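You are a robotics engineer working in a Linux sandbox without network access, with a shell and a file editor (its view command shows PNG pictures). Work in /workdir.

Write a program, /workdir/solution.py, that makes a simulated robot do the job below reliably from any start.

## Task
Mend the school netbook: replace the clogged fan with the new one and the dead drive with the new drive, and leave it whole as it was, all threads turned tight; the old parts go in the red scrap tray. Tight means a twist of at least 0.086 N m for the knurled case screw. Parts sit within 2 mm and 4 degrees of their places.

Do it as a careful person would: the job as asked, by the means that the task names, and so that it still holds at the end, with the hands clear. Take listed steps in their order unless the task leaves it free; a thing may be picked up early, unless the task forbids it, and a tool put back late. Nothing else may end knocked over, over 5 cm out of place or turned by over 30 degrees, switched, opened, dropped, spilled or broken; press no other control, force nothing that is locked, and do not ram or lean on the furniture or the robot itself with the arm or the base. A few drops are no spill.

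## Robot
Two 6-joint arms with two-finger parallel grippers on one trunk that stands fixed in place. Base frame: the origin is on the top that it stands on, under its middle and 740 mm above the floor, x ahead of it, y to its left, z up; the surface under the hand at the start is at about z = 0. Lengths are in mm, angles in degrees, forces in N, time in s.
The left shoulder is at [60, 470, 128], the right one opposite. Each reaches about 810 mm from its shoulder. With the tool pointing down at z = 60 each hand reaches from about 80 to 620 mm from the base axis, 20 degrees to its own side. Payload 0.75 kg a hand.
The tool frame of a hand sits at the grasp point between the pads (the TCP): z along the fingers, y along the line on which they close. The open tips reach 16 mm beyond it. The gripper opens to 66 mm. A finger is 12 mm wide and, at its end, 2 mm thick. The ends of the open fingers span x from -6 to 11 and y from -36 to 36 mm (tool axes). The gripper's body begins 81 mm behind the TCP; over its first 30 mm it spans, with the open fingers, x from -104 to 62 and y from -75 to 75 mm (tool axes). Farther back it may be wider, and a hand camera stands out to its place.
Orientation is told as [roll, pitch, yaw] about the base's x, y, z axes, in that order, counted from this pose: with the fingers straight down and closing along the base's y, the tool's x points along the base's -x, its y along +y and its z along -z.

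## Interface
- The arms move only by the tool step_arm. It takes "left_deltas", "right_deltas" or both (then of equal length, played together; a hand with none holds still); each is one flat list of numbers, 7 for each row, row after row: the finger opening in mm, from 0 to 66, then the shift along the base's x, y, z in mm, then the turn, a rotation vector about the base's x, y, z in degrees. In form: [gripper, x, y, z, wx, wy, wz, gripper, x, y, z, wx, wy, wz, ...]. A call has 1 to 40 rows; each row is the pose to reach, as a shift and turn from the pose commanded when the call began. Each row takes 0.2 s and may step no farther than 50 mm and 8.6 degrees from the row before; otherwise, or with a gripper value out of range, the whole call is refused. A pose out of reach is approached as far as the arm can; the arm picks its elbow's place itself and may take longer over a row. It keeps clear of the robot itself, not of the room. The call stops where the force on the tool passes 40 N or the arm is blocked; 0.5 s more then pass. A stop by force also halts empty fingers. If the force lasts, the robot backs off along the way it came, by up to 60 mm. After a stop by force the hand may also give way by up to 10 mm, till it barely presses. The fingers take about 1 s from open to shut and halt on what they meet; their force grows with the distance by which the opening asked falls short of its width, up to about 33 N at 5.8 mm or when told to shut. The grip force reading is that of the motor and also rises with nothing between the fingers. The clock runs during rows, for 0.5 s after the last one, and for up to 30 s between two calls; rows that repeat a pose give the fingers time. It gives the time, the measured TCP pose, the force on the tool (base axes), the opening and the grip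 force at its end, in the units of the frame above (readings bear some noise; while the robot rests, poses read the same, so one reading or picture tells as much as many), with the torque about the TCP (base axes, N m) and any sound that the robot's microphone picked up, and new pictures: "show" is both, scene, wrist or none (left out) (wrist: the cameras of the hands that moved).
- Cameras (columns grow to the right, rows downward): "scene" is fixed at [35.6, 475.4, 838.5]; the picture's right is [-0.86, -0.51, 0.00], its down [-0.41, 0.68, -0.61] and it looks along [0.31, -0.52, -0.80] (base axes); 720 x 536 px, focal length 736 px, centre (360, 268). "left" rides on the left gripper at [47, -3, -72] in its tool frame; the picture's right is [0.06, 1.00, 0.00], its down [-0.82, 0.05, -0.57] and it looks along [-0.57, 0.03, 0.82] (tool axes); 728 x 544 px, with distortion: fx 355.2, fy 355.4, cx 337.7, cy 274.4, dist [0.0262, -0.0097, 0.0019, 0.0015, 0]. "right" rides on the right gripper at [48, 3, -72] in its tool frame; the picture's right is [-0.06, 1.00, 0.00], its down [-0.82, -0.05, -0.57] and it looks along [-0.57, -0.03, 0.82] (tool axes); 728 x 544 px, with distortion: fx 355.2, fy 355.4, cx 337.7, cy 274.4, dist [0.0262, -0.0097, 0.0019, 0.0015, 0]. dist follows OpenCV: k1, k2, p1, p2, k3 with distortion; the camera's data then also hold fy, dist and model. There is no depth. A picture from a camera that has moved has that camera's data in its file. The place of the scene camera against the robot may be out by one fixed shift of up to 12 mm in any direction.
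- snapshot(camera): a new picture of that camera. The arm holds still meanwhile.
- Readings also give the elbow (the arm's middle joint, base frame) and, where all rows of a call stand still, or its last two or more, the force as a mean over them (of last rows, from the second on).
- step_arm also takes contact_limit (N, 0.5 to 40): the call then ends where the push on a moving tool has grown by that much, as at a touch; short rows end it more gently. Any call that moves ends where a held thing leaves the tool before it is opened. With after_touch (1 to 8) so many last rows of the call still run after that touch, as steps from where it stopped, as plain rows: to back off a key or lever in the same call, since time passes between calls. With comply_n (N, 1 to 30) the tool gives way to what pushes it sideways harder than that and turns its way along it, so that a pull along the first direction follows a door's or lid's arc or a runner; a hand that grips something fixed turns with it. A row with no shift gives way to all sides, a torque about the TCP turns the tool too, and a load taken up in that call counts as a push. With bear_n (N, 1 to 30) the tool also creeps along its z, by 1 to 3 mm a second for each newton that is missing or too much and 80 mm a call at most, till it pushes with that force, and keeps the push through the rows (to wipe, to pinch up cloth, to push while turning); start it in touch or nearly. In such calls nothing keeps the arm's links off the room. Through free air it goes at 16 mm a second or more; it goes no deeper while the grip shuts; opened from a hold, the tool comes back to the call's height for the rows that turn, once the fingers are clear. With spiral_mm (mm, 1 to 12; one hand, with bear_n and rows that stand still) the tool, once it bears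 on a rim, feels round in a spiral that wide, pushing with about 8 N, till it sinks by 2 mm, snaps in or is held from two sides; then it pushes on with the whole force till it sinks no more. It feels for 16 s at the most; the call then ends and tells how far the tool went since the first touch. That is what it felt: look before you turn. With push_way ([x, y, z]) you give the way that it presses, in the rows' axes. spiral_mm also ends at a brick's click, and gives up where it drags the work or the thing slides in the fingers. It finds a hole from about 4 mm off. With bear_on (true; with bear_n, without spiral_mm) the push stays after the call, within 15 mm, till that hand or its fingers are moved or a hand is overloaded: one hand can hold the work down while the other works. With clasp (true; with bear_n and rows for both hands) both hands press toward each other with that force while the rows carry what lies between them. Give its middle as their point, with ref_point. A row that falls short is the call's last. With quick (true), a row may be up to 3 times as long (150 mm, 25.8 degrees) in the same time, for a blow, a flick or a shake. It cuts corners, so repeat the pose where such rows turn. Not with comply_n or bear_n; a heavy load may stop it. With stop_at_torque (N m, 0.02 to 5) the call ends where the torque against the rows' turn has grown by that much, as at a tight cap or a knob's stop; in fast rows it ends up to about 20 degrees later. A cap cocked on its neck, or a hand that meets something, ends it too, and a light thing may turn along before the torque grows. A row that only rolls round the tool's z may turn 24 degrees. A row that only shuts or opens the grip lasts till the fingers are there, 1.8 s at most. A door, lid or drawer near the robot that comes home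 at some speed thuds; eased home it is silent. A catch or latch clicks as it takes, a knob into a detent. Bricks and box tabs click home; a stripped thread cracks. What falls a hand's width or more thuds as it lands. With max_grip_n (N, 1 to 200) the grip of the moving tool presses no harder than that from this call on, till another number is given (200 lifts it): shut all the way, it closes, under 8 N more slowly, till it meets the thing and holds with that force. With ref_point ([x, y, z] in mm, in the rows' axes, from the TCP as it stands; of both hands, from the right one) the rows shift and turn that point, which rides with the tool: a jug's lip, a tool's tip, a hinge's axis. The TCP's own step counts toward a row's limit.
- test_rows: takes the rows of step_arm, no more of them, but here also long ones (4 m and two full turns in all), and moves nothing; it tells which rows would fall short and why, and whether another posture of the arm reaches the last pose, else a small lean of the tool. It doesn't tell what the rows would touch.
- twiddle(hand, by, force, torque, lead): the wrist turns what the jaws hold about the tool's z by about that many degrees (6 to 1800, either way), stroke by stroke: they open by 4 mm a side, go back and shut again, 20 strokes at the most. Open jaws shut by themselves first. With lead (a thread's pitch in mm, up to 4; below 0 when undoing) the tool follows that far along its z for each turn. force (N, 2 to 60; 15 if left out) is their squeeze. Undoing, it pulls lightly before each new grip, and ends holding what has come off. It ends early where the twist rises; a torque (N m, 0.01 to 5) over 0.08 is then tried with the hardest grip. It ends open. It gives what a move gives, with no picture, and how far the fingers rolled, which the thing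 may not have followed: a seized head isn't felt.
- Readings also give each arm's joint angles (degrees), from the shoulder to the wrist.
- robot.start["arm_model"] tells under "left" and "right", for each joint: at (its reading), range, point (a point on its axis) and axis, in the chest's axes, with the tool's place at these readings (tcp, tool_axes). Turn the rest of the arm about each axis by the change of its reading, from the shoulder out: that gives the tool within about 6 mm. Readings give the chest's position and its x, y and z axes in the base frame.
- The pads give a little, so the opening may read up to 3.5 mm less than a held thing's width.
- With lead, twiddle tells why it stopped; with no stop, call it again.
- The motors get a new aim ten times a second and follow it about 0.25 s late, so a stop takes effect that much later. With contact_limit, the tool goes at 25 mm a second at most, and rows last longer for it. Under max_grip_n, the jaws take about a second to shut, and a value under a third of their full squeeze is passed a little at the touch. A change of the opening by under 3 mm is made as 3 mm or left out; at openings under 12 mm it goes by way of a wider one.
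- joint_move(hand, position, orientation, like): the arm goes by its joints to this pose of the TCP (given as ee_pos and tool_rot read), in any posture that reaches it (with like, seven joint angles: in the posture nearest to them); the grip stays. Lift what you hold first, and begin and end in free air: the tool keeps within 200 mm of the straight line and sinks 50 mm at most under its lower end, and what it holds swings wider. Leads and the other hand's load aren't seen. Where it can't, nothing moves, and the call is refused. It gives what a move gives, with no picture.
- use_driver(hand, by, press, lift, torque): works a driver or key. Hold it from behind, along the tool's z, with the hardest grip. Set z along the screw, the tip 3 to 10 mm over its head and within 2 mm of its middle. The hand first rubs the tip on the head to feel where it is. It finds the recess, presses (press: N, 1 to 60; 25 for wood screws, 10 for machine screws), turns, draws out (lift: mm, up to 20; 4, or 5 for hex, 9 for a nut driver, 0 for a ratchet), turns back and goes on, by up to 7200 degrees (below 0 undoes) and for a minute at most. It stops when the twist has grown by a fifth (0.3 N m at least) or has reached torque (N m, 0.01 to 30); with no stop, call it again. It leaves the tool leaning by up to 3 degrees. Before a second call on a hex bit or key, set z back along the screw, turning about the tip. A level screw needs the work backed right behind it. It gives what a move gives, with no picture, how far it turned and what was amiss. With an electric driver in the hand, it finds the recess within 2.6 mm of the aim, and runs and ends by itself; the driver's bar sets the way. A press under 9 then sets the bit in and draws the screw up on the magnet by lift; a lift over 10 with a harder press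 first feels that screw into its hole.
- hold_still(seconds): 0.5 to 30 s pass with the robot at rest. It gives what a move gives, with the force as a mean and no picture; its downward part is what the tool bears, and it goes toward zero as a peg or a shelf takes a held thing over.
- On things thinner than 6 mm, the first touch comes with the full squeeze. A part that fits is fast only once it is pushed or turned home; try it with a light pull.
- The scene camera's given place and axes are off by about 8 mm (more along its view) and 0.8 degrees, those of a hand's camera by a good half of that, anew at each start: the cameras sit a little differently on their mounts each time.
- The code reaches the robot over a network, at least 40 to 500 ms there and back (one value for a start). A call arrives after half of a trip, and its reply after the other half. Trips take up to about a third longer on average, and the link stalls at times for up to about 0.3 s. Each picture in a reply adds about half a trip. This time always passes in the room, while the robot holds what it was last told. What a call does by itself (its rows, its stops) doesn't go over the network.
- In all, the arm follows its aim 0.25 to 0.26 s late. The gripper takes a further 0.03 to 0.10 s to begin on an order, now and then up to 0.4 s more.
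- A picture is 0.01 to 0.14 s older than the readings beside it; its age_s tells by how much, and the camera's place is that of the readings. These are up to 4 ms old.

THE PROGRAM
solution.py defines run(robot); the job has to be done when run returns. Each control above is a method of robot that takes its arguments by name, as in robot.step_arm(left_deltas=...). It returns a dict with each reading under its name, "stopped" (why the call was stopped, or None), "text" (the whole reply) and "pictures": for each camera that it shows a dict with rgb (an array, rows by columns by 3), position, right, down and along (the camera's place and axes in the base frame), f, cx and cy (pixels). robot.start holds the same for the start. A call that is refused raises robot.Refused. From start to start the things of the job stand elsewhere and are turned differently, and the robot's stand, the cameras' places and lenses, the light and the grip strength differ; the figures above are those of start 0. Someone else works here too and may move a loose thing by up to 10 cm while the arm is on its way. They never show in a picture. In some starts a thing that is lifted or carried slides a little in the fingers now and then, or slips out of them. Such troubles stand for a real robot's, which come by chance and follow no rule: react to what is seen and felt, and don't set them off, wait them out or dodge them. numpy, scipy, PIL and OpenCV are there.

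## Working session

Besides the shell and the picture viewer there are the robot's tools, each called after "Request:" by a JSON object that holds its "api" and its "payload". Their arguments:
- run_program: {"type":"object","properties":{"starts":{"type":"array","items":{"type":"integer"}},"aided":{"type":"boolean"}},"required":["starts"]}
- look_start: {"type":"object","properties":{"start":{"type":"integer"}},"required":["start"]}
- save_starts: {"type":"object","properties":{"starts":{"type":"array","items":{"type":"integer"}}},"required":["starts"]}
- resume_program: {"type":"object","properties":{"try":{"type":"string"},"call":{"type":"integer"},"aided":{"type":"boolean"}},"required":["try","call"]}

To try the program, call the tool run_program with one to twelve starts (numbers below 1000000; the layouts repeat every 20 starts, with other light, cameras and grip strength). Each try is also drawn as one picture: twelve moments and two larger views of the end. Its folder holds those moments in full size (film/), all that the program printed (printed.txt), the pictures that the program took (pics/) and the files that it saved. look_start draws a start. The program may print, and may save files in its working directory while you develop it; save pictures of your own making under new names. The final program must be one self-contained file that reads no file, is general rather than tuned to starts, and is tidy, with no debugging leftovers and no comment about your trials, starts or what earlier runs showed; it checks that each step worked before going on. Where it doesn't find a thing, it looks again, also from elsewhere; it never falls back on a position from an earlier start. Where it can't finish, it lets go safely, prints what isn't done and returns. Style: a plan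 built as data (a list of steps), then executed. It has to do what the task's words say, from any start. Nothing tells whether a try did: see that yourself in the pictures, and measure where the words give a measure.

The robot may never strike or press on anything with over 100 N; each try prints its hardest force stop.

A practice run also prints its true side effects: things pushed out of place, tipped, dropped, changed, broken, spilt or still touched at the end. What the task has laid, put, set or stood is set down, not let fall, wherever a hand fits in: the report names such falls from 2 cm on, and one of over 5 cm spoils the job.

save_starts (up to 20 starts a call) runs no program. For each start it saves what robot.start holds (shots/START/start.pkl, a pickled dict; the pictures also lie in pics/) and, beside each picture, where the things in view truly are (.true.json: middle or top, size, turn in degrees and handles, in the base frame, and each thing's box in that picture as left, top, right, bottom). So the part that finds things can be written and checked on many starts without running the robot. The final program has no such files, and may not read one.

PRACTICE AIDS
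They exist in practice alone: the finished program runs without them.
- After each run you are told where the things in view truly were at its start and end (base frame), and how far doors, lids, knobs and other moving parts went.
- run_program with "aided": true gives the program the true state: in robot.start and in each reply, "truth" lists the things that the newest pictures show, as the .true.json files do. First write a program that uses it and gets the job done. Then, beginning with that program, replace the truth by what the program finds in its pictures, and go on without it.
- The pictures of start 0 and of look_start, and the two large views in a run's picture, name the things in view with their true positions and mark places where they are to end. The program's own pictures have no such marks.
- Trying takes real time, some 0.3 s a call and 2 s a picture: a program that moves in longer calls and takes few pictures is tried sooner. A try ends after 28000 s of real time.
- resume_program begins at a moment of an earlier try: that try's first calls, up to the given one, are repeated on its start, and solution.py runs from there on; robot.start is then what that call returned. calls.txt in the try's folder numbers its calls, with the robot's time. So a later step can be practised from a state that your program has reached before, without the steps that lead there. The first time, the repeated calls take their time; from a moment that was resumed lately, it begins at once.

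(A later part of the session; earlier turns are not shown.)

View /workdir/v/a.png

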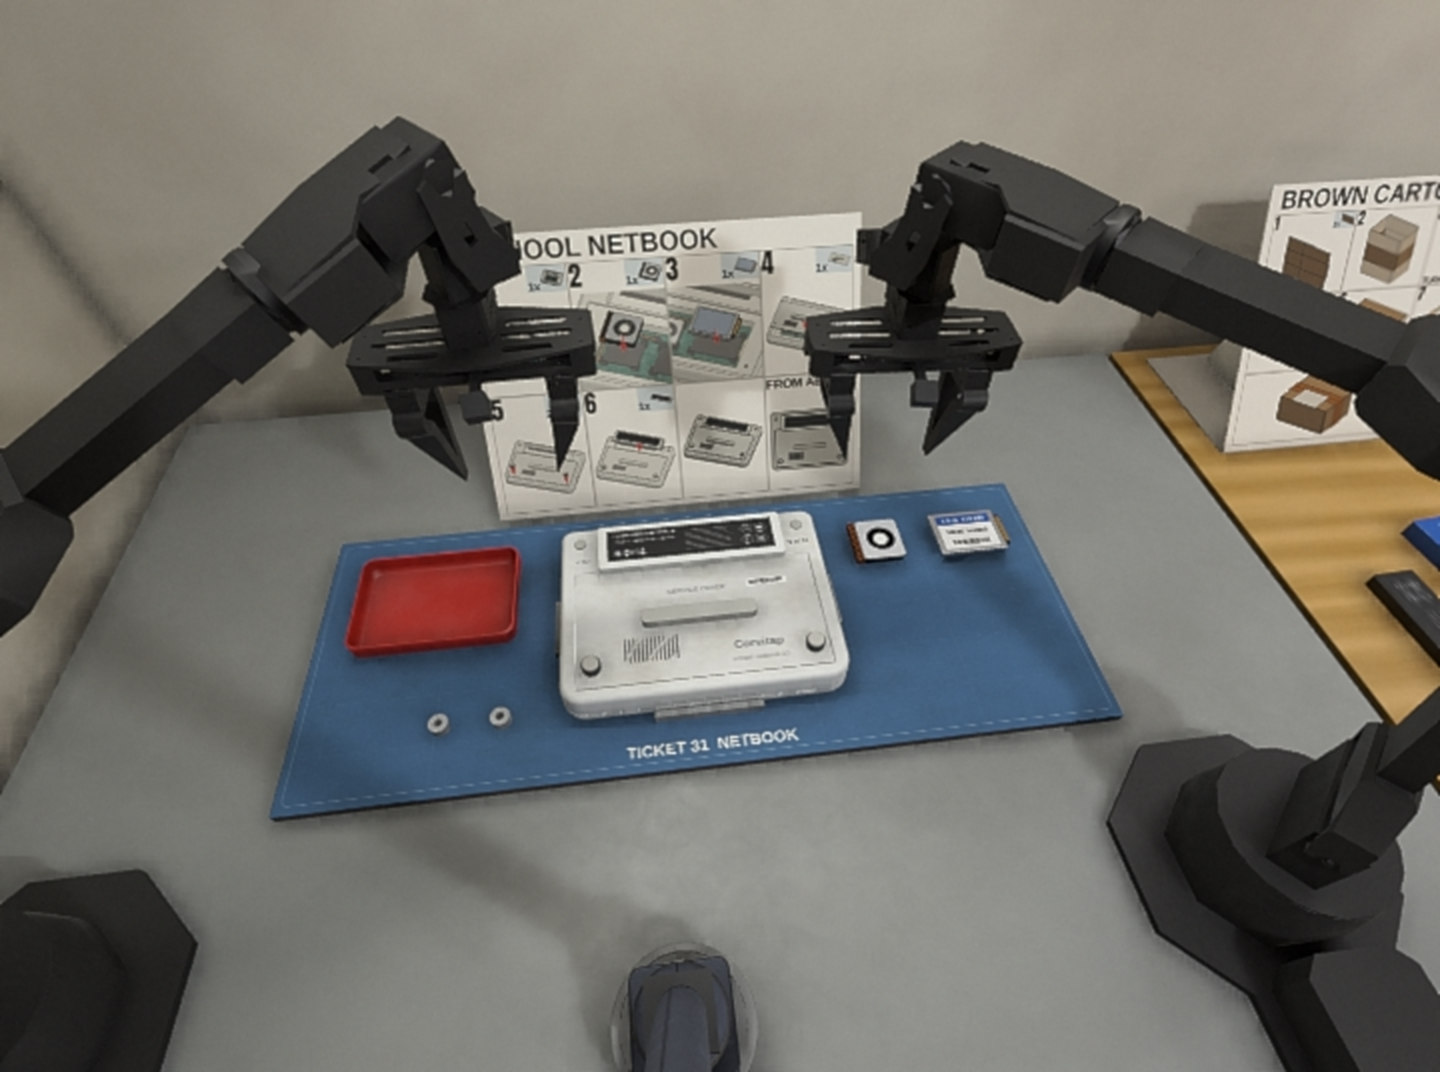

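View /workdir/v/b.png

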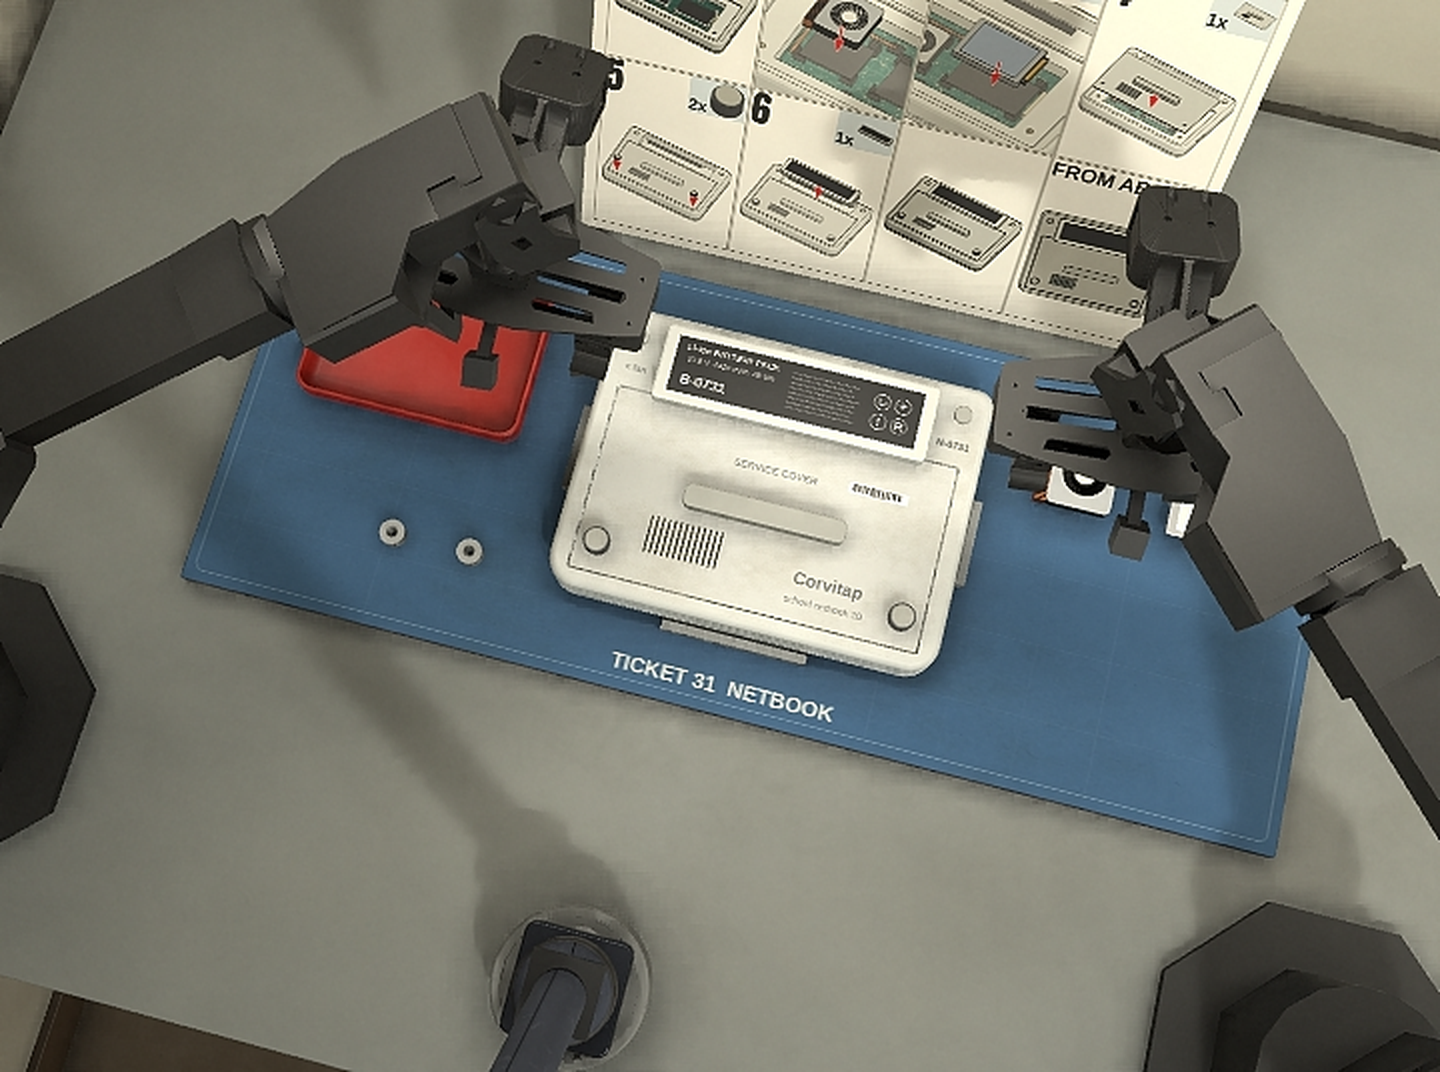

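```bash
cd /workdir; mkdir -p dev; cat > dev/base0.py <<'EOF'
import pickle, time, os
import numpy as np, cv2
from scipy.spatial.transform import Rotation as Rot
R0=np.diag([-1.,1.,-1.])
def rpy2R(a): return Rot.from_euler('xyz',a,degrees=True).as_matrix()@R0
def R2rpy(R): return Rot.from_matrix(R@R0.T).as_euler('xyz',degrees=True)
def rv(R): return np.degrees(Rot.from_matrix(R).as_rotvec())
def Rv(v): return Rot.from_rotvec(np.radians(v)).as_matrix()
class Dev:
    def __init__(s,robot):
        s.r=robot; s.last=robot.start; s.log=[('start',{},robot.start)]; s.grip={h:robot.start[h+'_width'] for h in('left','right')}
    def call(s,name,**kw):
        rep=getattr(s.r,name)(**kw)
        s.log.append((name,kw,rep))
        if 'left_ee_pos' in rep: s.last=rep
        return rep
    def pose(s,h): return np.array(s.last[h+'_ee_pos']),rpy2R(s.last[h+'_tool_rot'])
    def show(s,h,tag=''):
        l=s.last
        print(tag,h,'t',l['t'],'p',l[h+'_ee_pos'],'r',l[h+'_tool_rot'],'F',l[h+'_ft_force'],'T',l[h+'_torque'],'w',l[h+'_width'],l[h+'_gripper_force'],'q',l[h+'_joint angles'],'stop',l['stopped'])
    def delta(s,h,d,w=(0,0,0),g=None,step=30,rstep=7,hold=1,**kw):
        if g is not None: s.grip[h]=g
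        d=np.array(d,float);w=np.array(w,float)
        n=int(max(1,np.ceil(np.linalg.norm(d)/step),np.ceil(np.linalg.norm(w)/rstep)))
        rows=[]
        for k in list(range(1,n+1))+[n]*hold:
            rows+=[float(s.grip[h])]+list(map(float,d*k/n))+list(map(float,w*k/n))
        return s.call('step_arm',**{h+'_deltas':rows},**kw)
    def goto(s,h,p,rpy,g=None,it=1,**kw):
        for i in range(it):
            c,R=s.pose(h)
            s.delta(h,np.array(p)-c,rv(rpy2R(rpy)@R.T),g,**kw)
            s.show(h,f'goto {p} {rpy} #{i}')
    def snap(s,cam):
        return s.call('snapshot',camera=cam)
    def save(s,name='log.pkl'):
        pickle.dump(s.log,open(name,'wb'))
EOF
cat > dev/e1.py <<'EOF'
def run(robot):
    print(os.getcwd(), [m for m in dir(robot) if not m.startswith('_')])
    D=Dev(robot)
    try:
        D.goto('right',[330,-300,230],[0,0,0],it=2)
        print(D.last['text'])
        print([k for k in D.last])
        D.goto('left',[330,130,250],[0,-30,0],it=2)
        r=D.snap('left'); print(r['text']); print([k for k in r])
        D.goto('left',[420,130,230],[0,-25,0],it=1); D.snap('left')
        D.goto('left',[420,30,230],[0,-25,0],it=1); D.snap('left')
        D.goto('left',[300,80,200],[0,0,0],it=2); D.snap('left')
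        D.goto('left',[280,60,130],[0,10,0],it=2); D.snap('left')
        D.goto('left',[280,220,130],[0,10,0],it=2); D.snap('left')
        D.goto('left',[330,300,230],[0,0,0],it=1); D.snap('scene')
        D.goto('right',[400,-100,230],[0,-25,0],it=1); D.snap('right')
        D.goto('right',[300,-60,200],[0,20,0],it=2); D.snap('right')
        D.goto('right',[277,-148,100],[0,0,0],it=2); D.snap('right')
        D.goto('right',[400,-245,100],[0,0,0],it=2); D.snap('right')
        D.goto('right',[400,-350,100],[0,0,0],it=2); D.snap('right')
        D.goto('right',[400,-350,100],[0,0,90],it=2); D.snap('right')
        D.goto('right',[400,-245,100],[0,0,90],it=2); D.snap('right')
        D.goto('right',[400,-60,120],[0,0,90],it=2); D.snap('right'); D.snap('scene')
    finally:
        D.save()
EOF
cat dev/base0.py dev/e1.py > solution.py
```

```text
(no output)
```

Request:
{"api": "run_program", "payload": {"starts": [3], "aided": true}}

```text
start 3: the program ran to its end; ended at 54 s after 44 calls; force stops 0; side effects: none; picture: runs/002_start3/film.png
truly, at the start (base frame, mm): new fan middle [410.0, -245.0, 25.0], turned -90.0 degrees; new drive middle [410.0, -350.0, 24.0], turned -90.0 degrees; service cover middle [321.0, -45.0, 54.0], turned -90.0 degrees; knurled case screw middle [277.0, 58.0, 52.0], turned -90.0 degrees; knurled case screw middle [277.0, -148.0, 52.0], turned -90.0 degrees; long-life battery middle [407.0, -45.0, 47.0], turned -90.0 degrees; clogged fan middle [320.0, 5.0, 41.0], turned -90.0 degrees; scrap tray top [390.0, 215.0, 16.0], turned -90.0 degrees; red scrap tray middle [390.0, 215.0, 23.0], turned -90.0 degrees; school netbook middle [345.0, -45.0, 33.0], turned -90.0 degrees; blue work board middle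 [340.0, -45.0, 11.0], turned -90.0 degrees; netbook leaflet middle [610.0, -70.0, 133.0], turned -90.0 degrees
truly, at the end (base frame, mm): new fan middle [410.0, -245.0, 25.0], turned -90.0 degrees; new drive middle [410.0, -350.0, 24.0], turned -90.0 degrees; service cover middle [321.0, -45.0, 54.0], turned -90.0 degrees; knurled case screw middle [277.0, 58.0, 52.0], turned -90.0 degrees; knurled case screw middle [277.0, -148.0, 52.0], turned -90.0 degrees; long-life battery middle [407.0, -45.0, 47.0], turned -90.0 degrees; clogged fan middle [320.0, 5.0, 41.0], turned -90.0 degrees; scrap tray top [390.0, 215.0, 16.0], turned -90.0 degrees; school netbook middle [345.0, -45.0, 33.0], turned -90.0 degrees; blue work board middle [340.0, -45.0, 11.0], turned -90.0 degrees; netbook leaflet middle [610.0, -70.0, 133.0], turned -90.0 degrees; red scrap tray middle [390.0, 215.0, 23.0], turned -90.0 degrees
.1, -0.4, 2.0] T [-0.15, -0.01, -0.09] w 65.9 0.1 q [53.0, 33.4, 0.0, 48.1, 16.9, 109.3, 57.6] stop None
goto [277, -148, 100] [0, 0, 0] #0 right t 32.5 p [278.5, -151.4, 96.2] r [-0.4, 0.8, 0.3] F [5.8, 7.6, -0.2] T [-0.01, 0.11, 0.1] w 65.9 0.1 q [55.3, 10.4, 0.0, 102.5, 0.5, 68.0, 54.8] stop None
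goto [277, -148, 100] [0, 0, 0] #1 right t 33.7 p [276.0, -149.6, 97.5] r [-0.6, 0.2, -0.1] F [3.3, 3.9, -1.7] T [0.0, 0.07, 0.08] w 65.9 0.1 q [56.1, 10.2, 0.0, 102.5, -0.1, 67.9, 56.2] stop None
goto [400, -245, 100] [0, 0, 0] #0 right t 36.2 p [396.0, -245.1, 103.8] r [1.0, 0.0, 0.1] F [-8.1, -4.2, -2.0] T [-0.02, -0.12, -0.09] w 65.9 0.1 q [33.4, 12.2, 0.0, 98.3, 0.9, 69.1, 32.9] stop None
goto [400, -245, 100] [0, 0, 0] #1 right t 37.4 p [400.8, -244.6, 100.4] r [0.0, 0.1, 0.4] F [-9.1, -5.8, -1.4] T [0.07, -0.03, 0.07] w 65.9 0.0 q [33.4, 13.6, 0.0, 97.1, 0.1, 69.5, 32.9] stop None
goto [400, -350, 100] [0, 0, 0] #0 right t 39.6 p [403.5, -346.2, 99.1] r [0.3, 0.1, -0.3] F [9.6, 5.0, -0.6] T [-0.07, 0.04, -0.09] w 65.9 0.0 q [19.6, 6.0, 0.0, 107.9, 0.4, 66.1, 19.7] stop None
goto [400, -350, 100] [0, 0, 0] #1 right t 40.8 p [399.0, -349.5, 99.6] r [0.3, 0.0, -0.4] F [8.6, 4.1, 0.6] T [0.03, 0.12, -0.15] w 65.9 0.2 q [19.4, 5.0, 0.0, 109.0, 0.3, 66.0, 19.6] stop None
goto [400, -350, 100] [0, 0, 90] #0 right t 44.8 p [396.5, -351.5, 101.7] r [1.5, -0.9, 90.1] F [-6.7, -2.0, -0.9] T [0.01, 0.1, -0.15] w 65.9 0.0 q [18.7, 5.0, 0.0, 108.6, 1.4, 67.5, -72.0] stop None
goto [400, -350, 100] [0, 0, 90] #1 right t 46.0 p [401.2, -351.3, 101.8] r [-0.2, -0.2, 90.2] F [-5.3, -3.5, -0.1] T [0.01, 0.14, 0.07] w 65.9 0.0 q [19.1, 5.0, 0.0, 108.6, 0.1, 66.2, -71.2] stop None
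goto [400, -245, 100] [0, 0, 90] #0 right t 48.2 p [399.9, -245.1, 98.5] r [0.0, 0.2, 90.3] F [-7.8, -5.5, -1.2] T [0.11, -0.04, 0.11] w 65.9 0.0 q [33.6, 13.5, 0.0, 97.6, -0.2, 69.0, -56.7] stop None
goto [400, -245, 100] [0, 0, 90] #1 right t 49.4 p [400.1, -244.9, 100.0] r [0.1, 0.3, 90.0] F [-7.3, -5.8, -0.8] T [-0.01, -0.09, 0.13] w 65.9 0.0 q [33.6, 13.6, 0.0, 97.2, -0.2, 69.6, -56.4] stop None
goto [400, -60, 120] [0, 0, 90] #0 right t 52.1 p [402.3, -61.8, 115.8] r [-0.1, 0.3, 89.9] F [-10.1, -12.4, -2.6] T [0.05, -0.04, 0.12] w 65.9 0.1 q [50.1, 38.5, 0.0, 53.3, -0.3, 88.3, -39.8] stop None
goto [400, -60, 120] [0, 0, 90] #1 right t 53.3 p [400.9, -59.9, 120.6] r [-0.1, 0.3, 89.7] F [-9.9, -13.2, -3.5] T [0.04, -0.03, 0.08] w 65.9 0.1 q [50.4, 38.8, 0.0, 52.0, -0.3, 89.4, -39.4] stop None
```

```bash
cd /workdir; ls runs/002_start3 runs/002_start3/pics | head -80; head -60 runs/002_start3/printed.txt | cut -c1-400; head -8 runs/002_start3/calls.txt | cut -c1-300
```

```text
runs/002_start3:
calls.txt
film
film.png
log.pkl
pics
printed.txt
solution.py

runs/002_start3/pics:
000_left.json
000_left.png
000_right.json
000_right.png
000_scene.json
000_scene.png
006_left.json
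006_left.png
008_left.json
008_left.png
010_left.json
010_left.png
014_left.json
014_left.png
017_left.json
017_left.png
021_left.json
021_left.png
023_scene.json
023_scene.png
025_right.json
025_right.png
029_right.json
029_right.png
032_right.json
032_right.png
036_right.json
036_right.png
039_right.json
039_right.png
043_right.json
043_right.png
046_right.json
046_right.png
050_right.json
050_right.png
051_scene.json
051_scene.png
/workdir/runs/002_start3 ['Refused', 'start']
goto [330, -300, 230] [0, 0, 0] #0 right t 1.5 p [331.0, -298.0, 230.8] r [0.0, 0.1, -0.1] F [6.7, 5.5, 3.2] T [0.01, 0.02, -0.13] w 65.9 0.2 q [32.4, -7.2, 0.0, 97.7, 0.1, 89.6, 32.5] stop None
goto [330, -300, 230] [0, 0, 0] #1 right t 2.7 p [329.4, -299.5, 229.9] r [0.0, 0.1, 0.0] F [6.6, 4.7, 3.8] T [-0.04, 0.07, -0.15] w 65.9 0.0 q [32.3, -7.6, 0.0, 98.3, 0.1, 89.4, 32.3] stop None
t: 2.7
left_ee_pos: [338.5, 99.6, 229.7]
left_tool_rot: [0.9, 0.7, -0.4]
left_ft_force: [2.2, -3.7, 1.2]
left_torque: [0.11, 0.01, 0.04]
left_width: 65.9
left_gripper_force: 0.0
left_joint angles: [53.0, 22.8, 0.0, 58.0, 0.1, 100.4, 52.6]
left_elbow: [163.0, 332.9, 380.8]
right_ee_pos: [329.4, -299.5, 229.9]
right_tool_rot: [0.0, 0.1, 0.0]
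right_ft_force: [6.6, 4.7, 3.8]
right_torque: [-0.04, 0.07, -0.15]
right_width: 65.9
right_gripper_force: 0.0
right_joint angles: [32.3, -7.6, 0.0, 98.3, 0.1, 89.4, 32.3]
right_elbow: [76.2, -460.0, 433.0]
right joints allow a turn about the tool's z of: [140.0, -200.0]
chest position: [-0.2, -0.1, 128.0]
chest axes: [[1.0, 0.0, 0.0], [0.0, 1.0, 0.0], [0.0, 0.0, 1.0]]
['stopped', 'text', 't', 'left_ee_pos', 'left_tool_rot', 'left_ft_force', 'left_torque', 'left_width', 'left_gripper_force', 'left_joint angles', 'left_elbow', 'right_ee_pos', 'right_tool_rot', 'right_ft_force', 'right_torque', 'right_width', 'right_gripper_force', 'right_joint angles', 'right_elbow', "right joints allow a turn about the tool's z of", 'chest position', 'chest axes', 'truth', 'pict
goto [330, 130, 250] [0, -30, 0] #0 left t 4.6 p [331.6, 129.3, 247.8] r [0.5, -29.6, -0.7] F [6.2, -9.2, 2.3] T [0.13, 0.15, -0.02] w 65.9 0.1 q [63.1, 4.5, 0.0, 85.8, -26.9, 77.1, 65.6] stop None
goto [330, 130, 250] [0, -30, 0] #1 left t 5.8 p [330.7, 130.9, 250.2] r [0.1, -30.0, 0.0] F [5.7, -9.0, 2.8] T [-0.04, 0.07, -0.15] w 65.9 0.2 q [63.3, 4.0, 0.0, 86.0, -27.3, 77.1, 66.4] stop None
taken
['stopped', 'text', 'taken', 'truth', 'pictures']
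goto [420, 130, 230] [0, -25, 0] #0 left t 8.0 p [414.1, 131.3, 231.6] r [-0.2, -25.4, 0.4] F [-7.2, 8.6, -5.0] T [-0.08, -0.12, 0.07] w 65.9 0.0 q [51.6, 14.4, 0.0, 74.0, -20.2, 76.1, 54.1] stop None
goto [420, 30, 230] [0, -25, 0] #0 left t 10.2 p [424.4, 31.0, 228.1] r [0.0, -24.7, 0.2] F [-10.6, 16.8, -7.7] T [-0.17, 0.03, 0.05] w 65.9 0.0 q [57.4, 38.5, 0.0, 35.2, -20.6, 92.3, 54.2] stop None
goto [300, 80, 200] [0, 0, 0] #0 left t 12.6 p [302.7, 77.4, 197.1] r [0.3, -0.2, 0.1] F [7.5, -12.5, 3.2] T [-0.07, -0.16, -0.07] w 65.9 0.1 q [58.5, 20.8, 0.0, 67.4, -0.3, 92.0, 58.5] stop None
goto [300, 80, 200] [0, 0, 0] #1 left t 13.7 p [299.4, 81.3, 200.8] r [0.1, -0.2, 0.1] F [7.4, -12.4, 3.7] T [0.16, -0.02, -0.06] w 65.9 0.2 q [58.5, 19.6, 0.0, 68.5, -0.2, 91.9, 58.6] stop None
goto [280, 60, 130] [0, 10, 0] #0 left t 15.8 p [277.2, 61.2, 139.2] r [-1.0, 9.3, 0.5] F [0.9, -1.3, 3.9] T [0.17, 0.0, 0.12] w 65.9 0.0 q [58.4, 24.5, 0.0, 73.2, 8.6, 86.4, 58.0] stop None
goto [280, 60, 130] [0, 10, 0] #1 left t 16.9 p [275.9, 62.0, 125.8] r [0.6, 10.7, -0.2] F [-7.4, 11.2, -1.3] T [-0.11, -0.03, 0.2] w 65.9 0.1 q [58.3, 26.3, 0.0, 73.1, 8.8, 87.0, 57.0] stop None
goto [280, 220, 130] [0, 10, 0] #0 left t 19.5 p [282.0, 215.4, 132.5] r [-0.2, 10.4, -0.1] F [6.7, -6.7, 1.6] T [0.12, 0.15, 0.1] w 65.9 0.1 q [44.5, 3.4, 0.0, 105.0, 7.6, 78.9, 42.5] stop None
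goto [280, 220, 130] [0, 10, 0] #1 left t 20.7 p [279.8, 219.5, 129.6] r [0.0, 10.2, -0.2] F [6.2, -8.0, 0.7] T [0.04, 0.15, 0.02] w 65.9 0.0 q [44.5, 2.8, 0.0, 106.4, 7.3, 78.3, 42.3] stop None
goto [330, 300, 230] [0, 0, 0] #0 left t 23.1 p [330.2, 299.6, 225.4] r [-0.3, 0.6, -0.3] F [-0.8, -0.7, -4.6] T [-0.13, -0.08, 0.14] w 65.9 0.0 q [31.8, -7.3, 0.0, 98.9, 0.6, 88.9, 31.5] stop None
goto [400, -100, 230] [0, -25, 0] #0 right t 26.1 p [401.4, -102.9, 227.4] r [-1.0, -24.8, 0.9] F [-6.7, -9.8, -5.0] T [0.09, 0.02, 0.14] w 65.9 0.1 q [55.1, 18.2, 0.0, 69.1, -20.9, 79.2, 55.9] stop None
goto [300, -60, 200] [0, 20, 0] #0 right t 28.9 p [297.1, -58.2, 201.4] r [-0.2, 19.3, -0.5] F [-6.2, -9.9, -4.6] T [0.01, -0.07, 0.1] w 65.9 0.2 q [53.6, 33.4, 0.0, 48.2, 16.5, 109.5, 58.1] stop None
goto [300, -60, 200] [0, 20, 0] #1 right t 30.1 p [300.5, -59.0, 201.8] r [0.4, 19.6, -0.5] F [-1.1, -0.4, 2.0] T [-0.15, -0.01, -0.09] w 65.9 0.1 q [53.0, 33.4, 0.0, 48.1, 16.9, 109.3, 57.6] stop None
goto [277, -148, 100] [0, 0, 0] #0 right t 32.5 p [278.5, -151.4, 96.2] r [-0.4, 0.8, 0.3] F [5.8, 7.6, -0.2] T [-0.01, 0.11, 0.1] w 65.9 0.1 q [55.3, 10.4, 0.0, 102.5, 0.5, 68.0, 54.8] stop None
goto [277, -148, 100] [0, 0, 0] #1 right t 33.7 p [276.0, -149.6, 97.5] r [-0.6, 0.2, -0.1] F [3.3, 3.9, -1.7] T [0.0, 0.07, 0.08] w 65.9 0.1 q [56.1, 10.2, 0.0, 102.5, -0.1, 67.9, 56.2] stop None
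goto [400, -245, 100] [0, 0, 0] #0 right t 36.2 p [396.0, -245.1, 103.8] r [1.0, 0.0, 0.1] F [-8.1, -4.2, -2.0] T [-0.02, -0.12, -0.09] w 65.9 0.1 q [33.4, 12.2, 0.0, 98.3, 0.9, 69.1, 32.9] stop None
goto [400, -245, 100] [0, 0, 0] #1 right t 37.4 p [400.8, -244.6, 100.4] r [0.0, 0.1, 0.4] F [-9.1, -5.8, -1.4] T [0.07, -0.03, 0.07] w 65.9 0.0 q [33.4, 13.6, 0.0, 97.1, 0.1, 69.5, 32.9] stop None
goto [400, -350, 100] [0, 0, 0] #0 right t 39.6 p [403.5, -346.2, 99.1] r [0.3, 0.1, -0.3] F [9.6, 5.0, -0.6] T [-0.07, 0.04, -0.09] w 65.9 0.0 q [19.6, 6.0, 0.0, 107.9, 0.4, 66.1, 19.7] stop None
goto [400, -350, 100] [0, 0, 0] #1 right t 40.8 p [399.0, -349.5, 99.6] r [0.3, 0.0, -0.4] F [8.6, 4.1, 0.6] T [0.03, 0.12, -0.15] w 65.9 0.2 q [19.4, 5.0, 0.0, 109.0, 0.3, 66.0, 19.6] stop None
goto [400, -350, 100] [0, 0, 90] #0 right t 44.8 p [396.5, -351.5, 101.7] r [1.5, -0.9, 90.1] F [-6.7, -2.0, -0.9] T [0.01, 0.1, -0.15] w 65.9 0.0 q [18.7, 5.0, 0.0, 108.6, 1.4, 67.5, -72.0] stop None
goto [400, -350, 100] [0, 0, 90] #1 right t 46.0 p [401.2, -351.3, 101.8] r [-0.2, -0.2, 90.2] F [-5.3, -3.5, -0.1] T [0.01, 0.14, 0.07] w 65.9 0.0 q [19.1, 5.0, 0.0, 108.6, 0.1, 66.2, -71.2] stop None
goto [400, -245, 100] [0, 0, 90] #0 right t 48.2 p [399.9, -245.1, 98.5] r [0.0, 0.2, 90.3] F [-7.8, -5.5, -1.2] T [0.11, -0.04, 0.11] w 65.9 0.0 q [33.6, 13.5, 0.0, 97.6, -0.2, 69.0, -56.7] stop None
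goto [400, -245, 100] [0, 0, 90] #1 right t 49.4 p [400.1, -244.9, 100.0] r [0.1, 0.3, 90.0] F [-7.3, -5.8, -0.8] T [-0.01, -0.09, 0.13] w 65.9 0.0 q [33.6, 13.6, 0.0, 97.2, -0.2, 69.6, -56.4] stop None
goto [400, -60, 120] [0, 0, 90] #0 right t 52.1 p [402.3, -61.8, 115.8] r [-0.1, 0.3, 89.9] F [-10.1, -12.4, -2.6] T [0.05, -0.04, 0.12] w 65.9 0.1 q [50.1, 38.5, 0.0, 53.3, -0.3, 88.3, -39.8] stop None
goto [400, -60, 120] [0, 0, 90] #1 right t 53.3 p [400.9, -59.9, 120.6] r [-0.1, 0.3, 89.7] F [-9.9, -13.2, -3.5] T [0.04, -0.03, 0.08] w 65.9 0.1 q [50.4, 38.8, 0.0, 52.0, -0.3, 89.4, -39.4] stop None
1 1.5 s step_arm
2 2.7 s step_arm
3 4.6 s step_arm
4 5.8 s step_arm
5 6.1 s snapshot
6 8.0 s step_arm
7 8.3 s snapshot
8 10.2 s step_arm
```

```bash
cd /workdir; cat > dev/mont.py <<'EOF'
import sys
from PIL import Image, ImageDraw
def mont(files,out,cols=2,scale=1.0,rot=False,crop=None):
    ims=[]
    for f in files:
        im=Image.open(f).convert('RGB')
        if crop: im=im.crop(crop)
        if rot: im=im.rotate(180)
        im=im.resize((int(im.width*scale),int(im.height*scale)),Image.LANCZOS)
        ImageDraw.Draw(im).text((4,4),f.split('/')[-1],fill=(255,255,0))
        ims.append(im)
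    w=max(i.width for i in ims);h=max(i.height for i in ims)
    W=Image.new('RGB',(w*cols,h*((len(ims)+cols-1)//cols)))
    for k,im in enumerate(ims): W.paste(im,((k%cols)*w,(k//cols)*h))
    W.save(out)
if __name__=='__main__':
    import argparse
    a=argparse.ArgumentParser();a.add_argument('files',nargs='+');a.add_argument('-o',default='v/a.png');a.add_argument('-c',type=int,default=2);a.add_argument('-s',type=float,default=1);a.add_argument('-r',action='store_true');a.add_argument('--crop')
    n=a.parse_args();mont(n.files,n.o,n.c,n.s,n.r,tuple(map(int,n.crop.split(','))) if n.crop else None)
EOF
P=runs/002_start3/pics; python3 dev/mont.py -r $P/006_left.png $P/008_left.png $P/010_left.png $P/025_right.png -o v/a.png;  python3 dev/mont.py $P/014_left.png $P/017_left.png $P/021_left.png $P/029_right.png -o v/b.png
```

```text
(no output)
```

View /workdir/v/a.png

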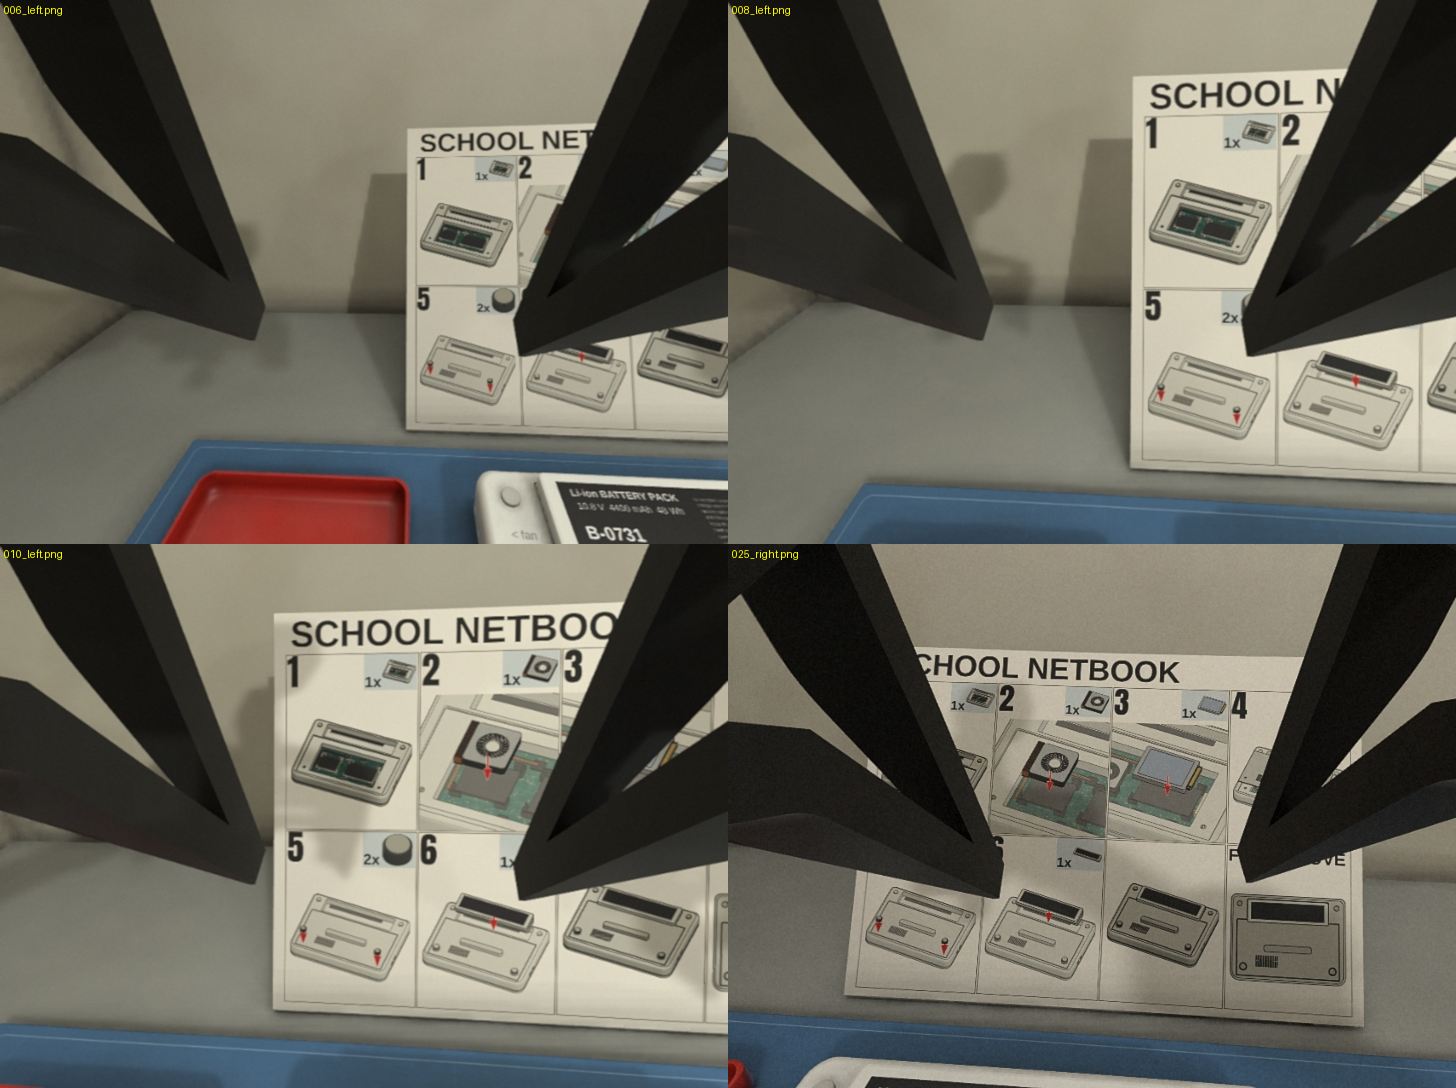

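View /workdir/v/b.png

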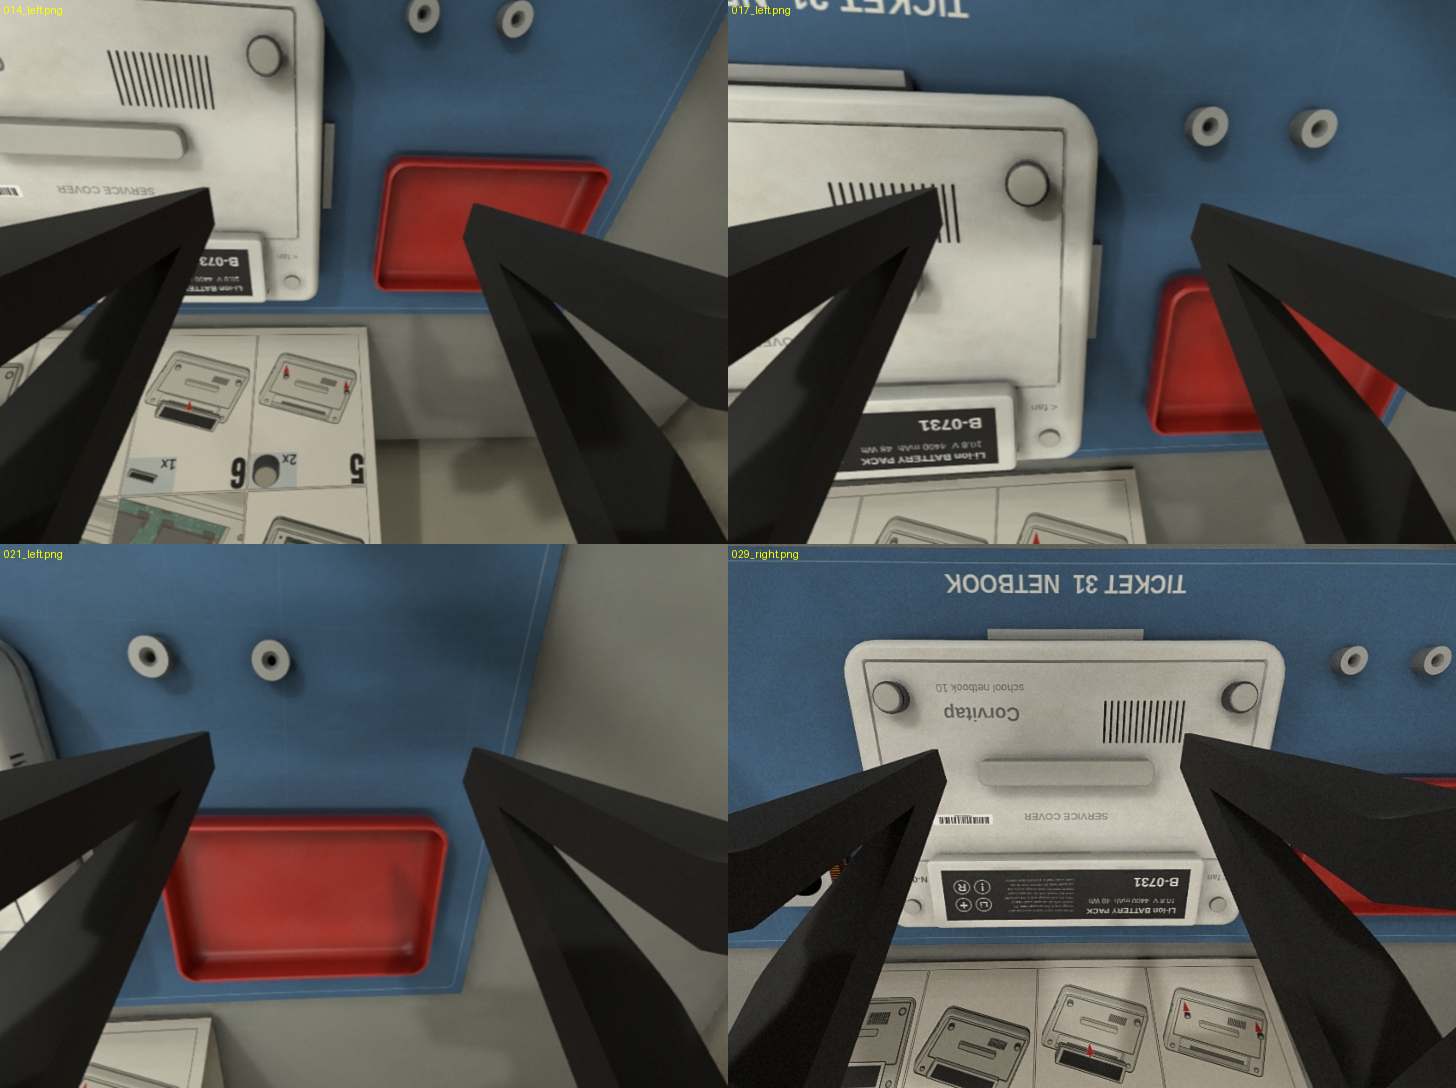

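```bash
cd /workdir; P=runs/002_start3/pics; python3 dev/mont.py $P/032_right.png $P/036_right.png $P/039_right.png $P/043_right.png $P/046_right.png $P/050_right.png -o v/a.png; python3 dev/mont.py -r $P/010_left.png --crop 150,250,440,420 -s 4 -c 1 -o v/b.png
```

```text
(no output)
```

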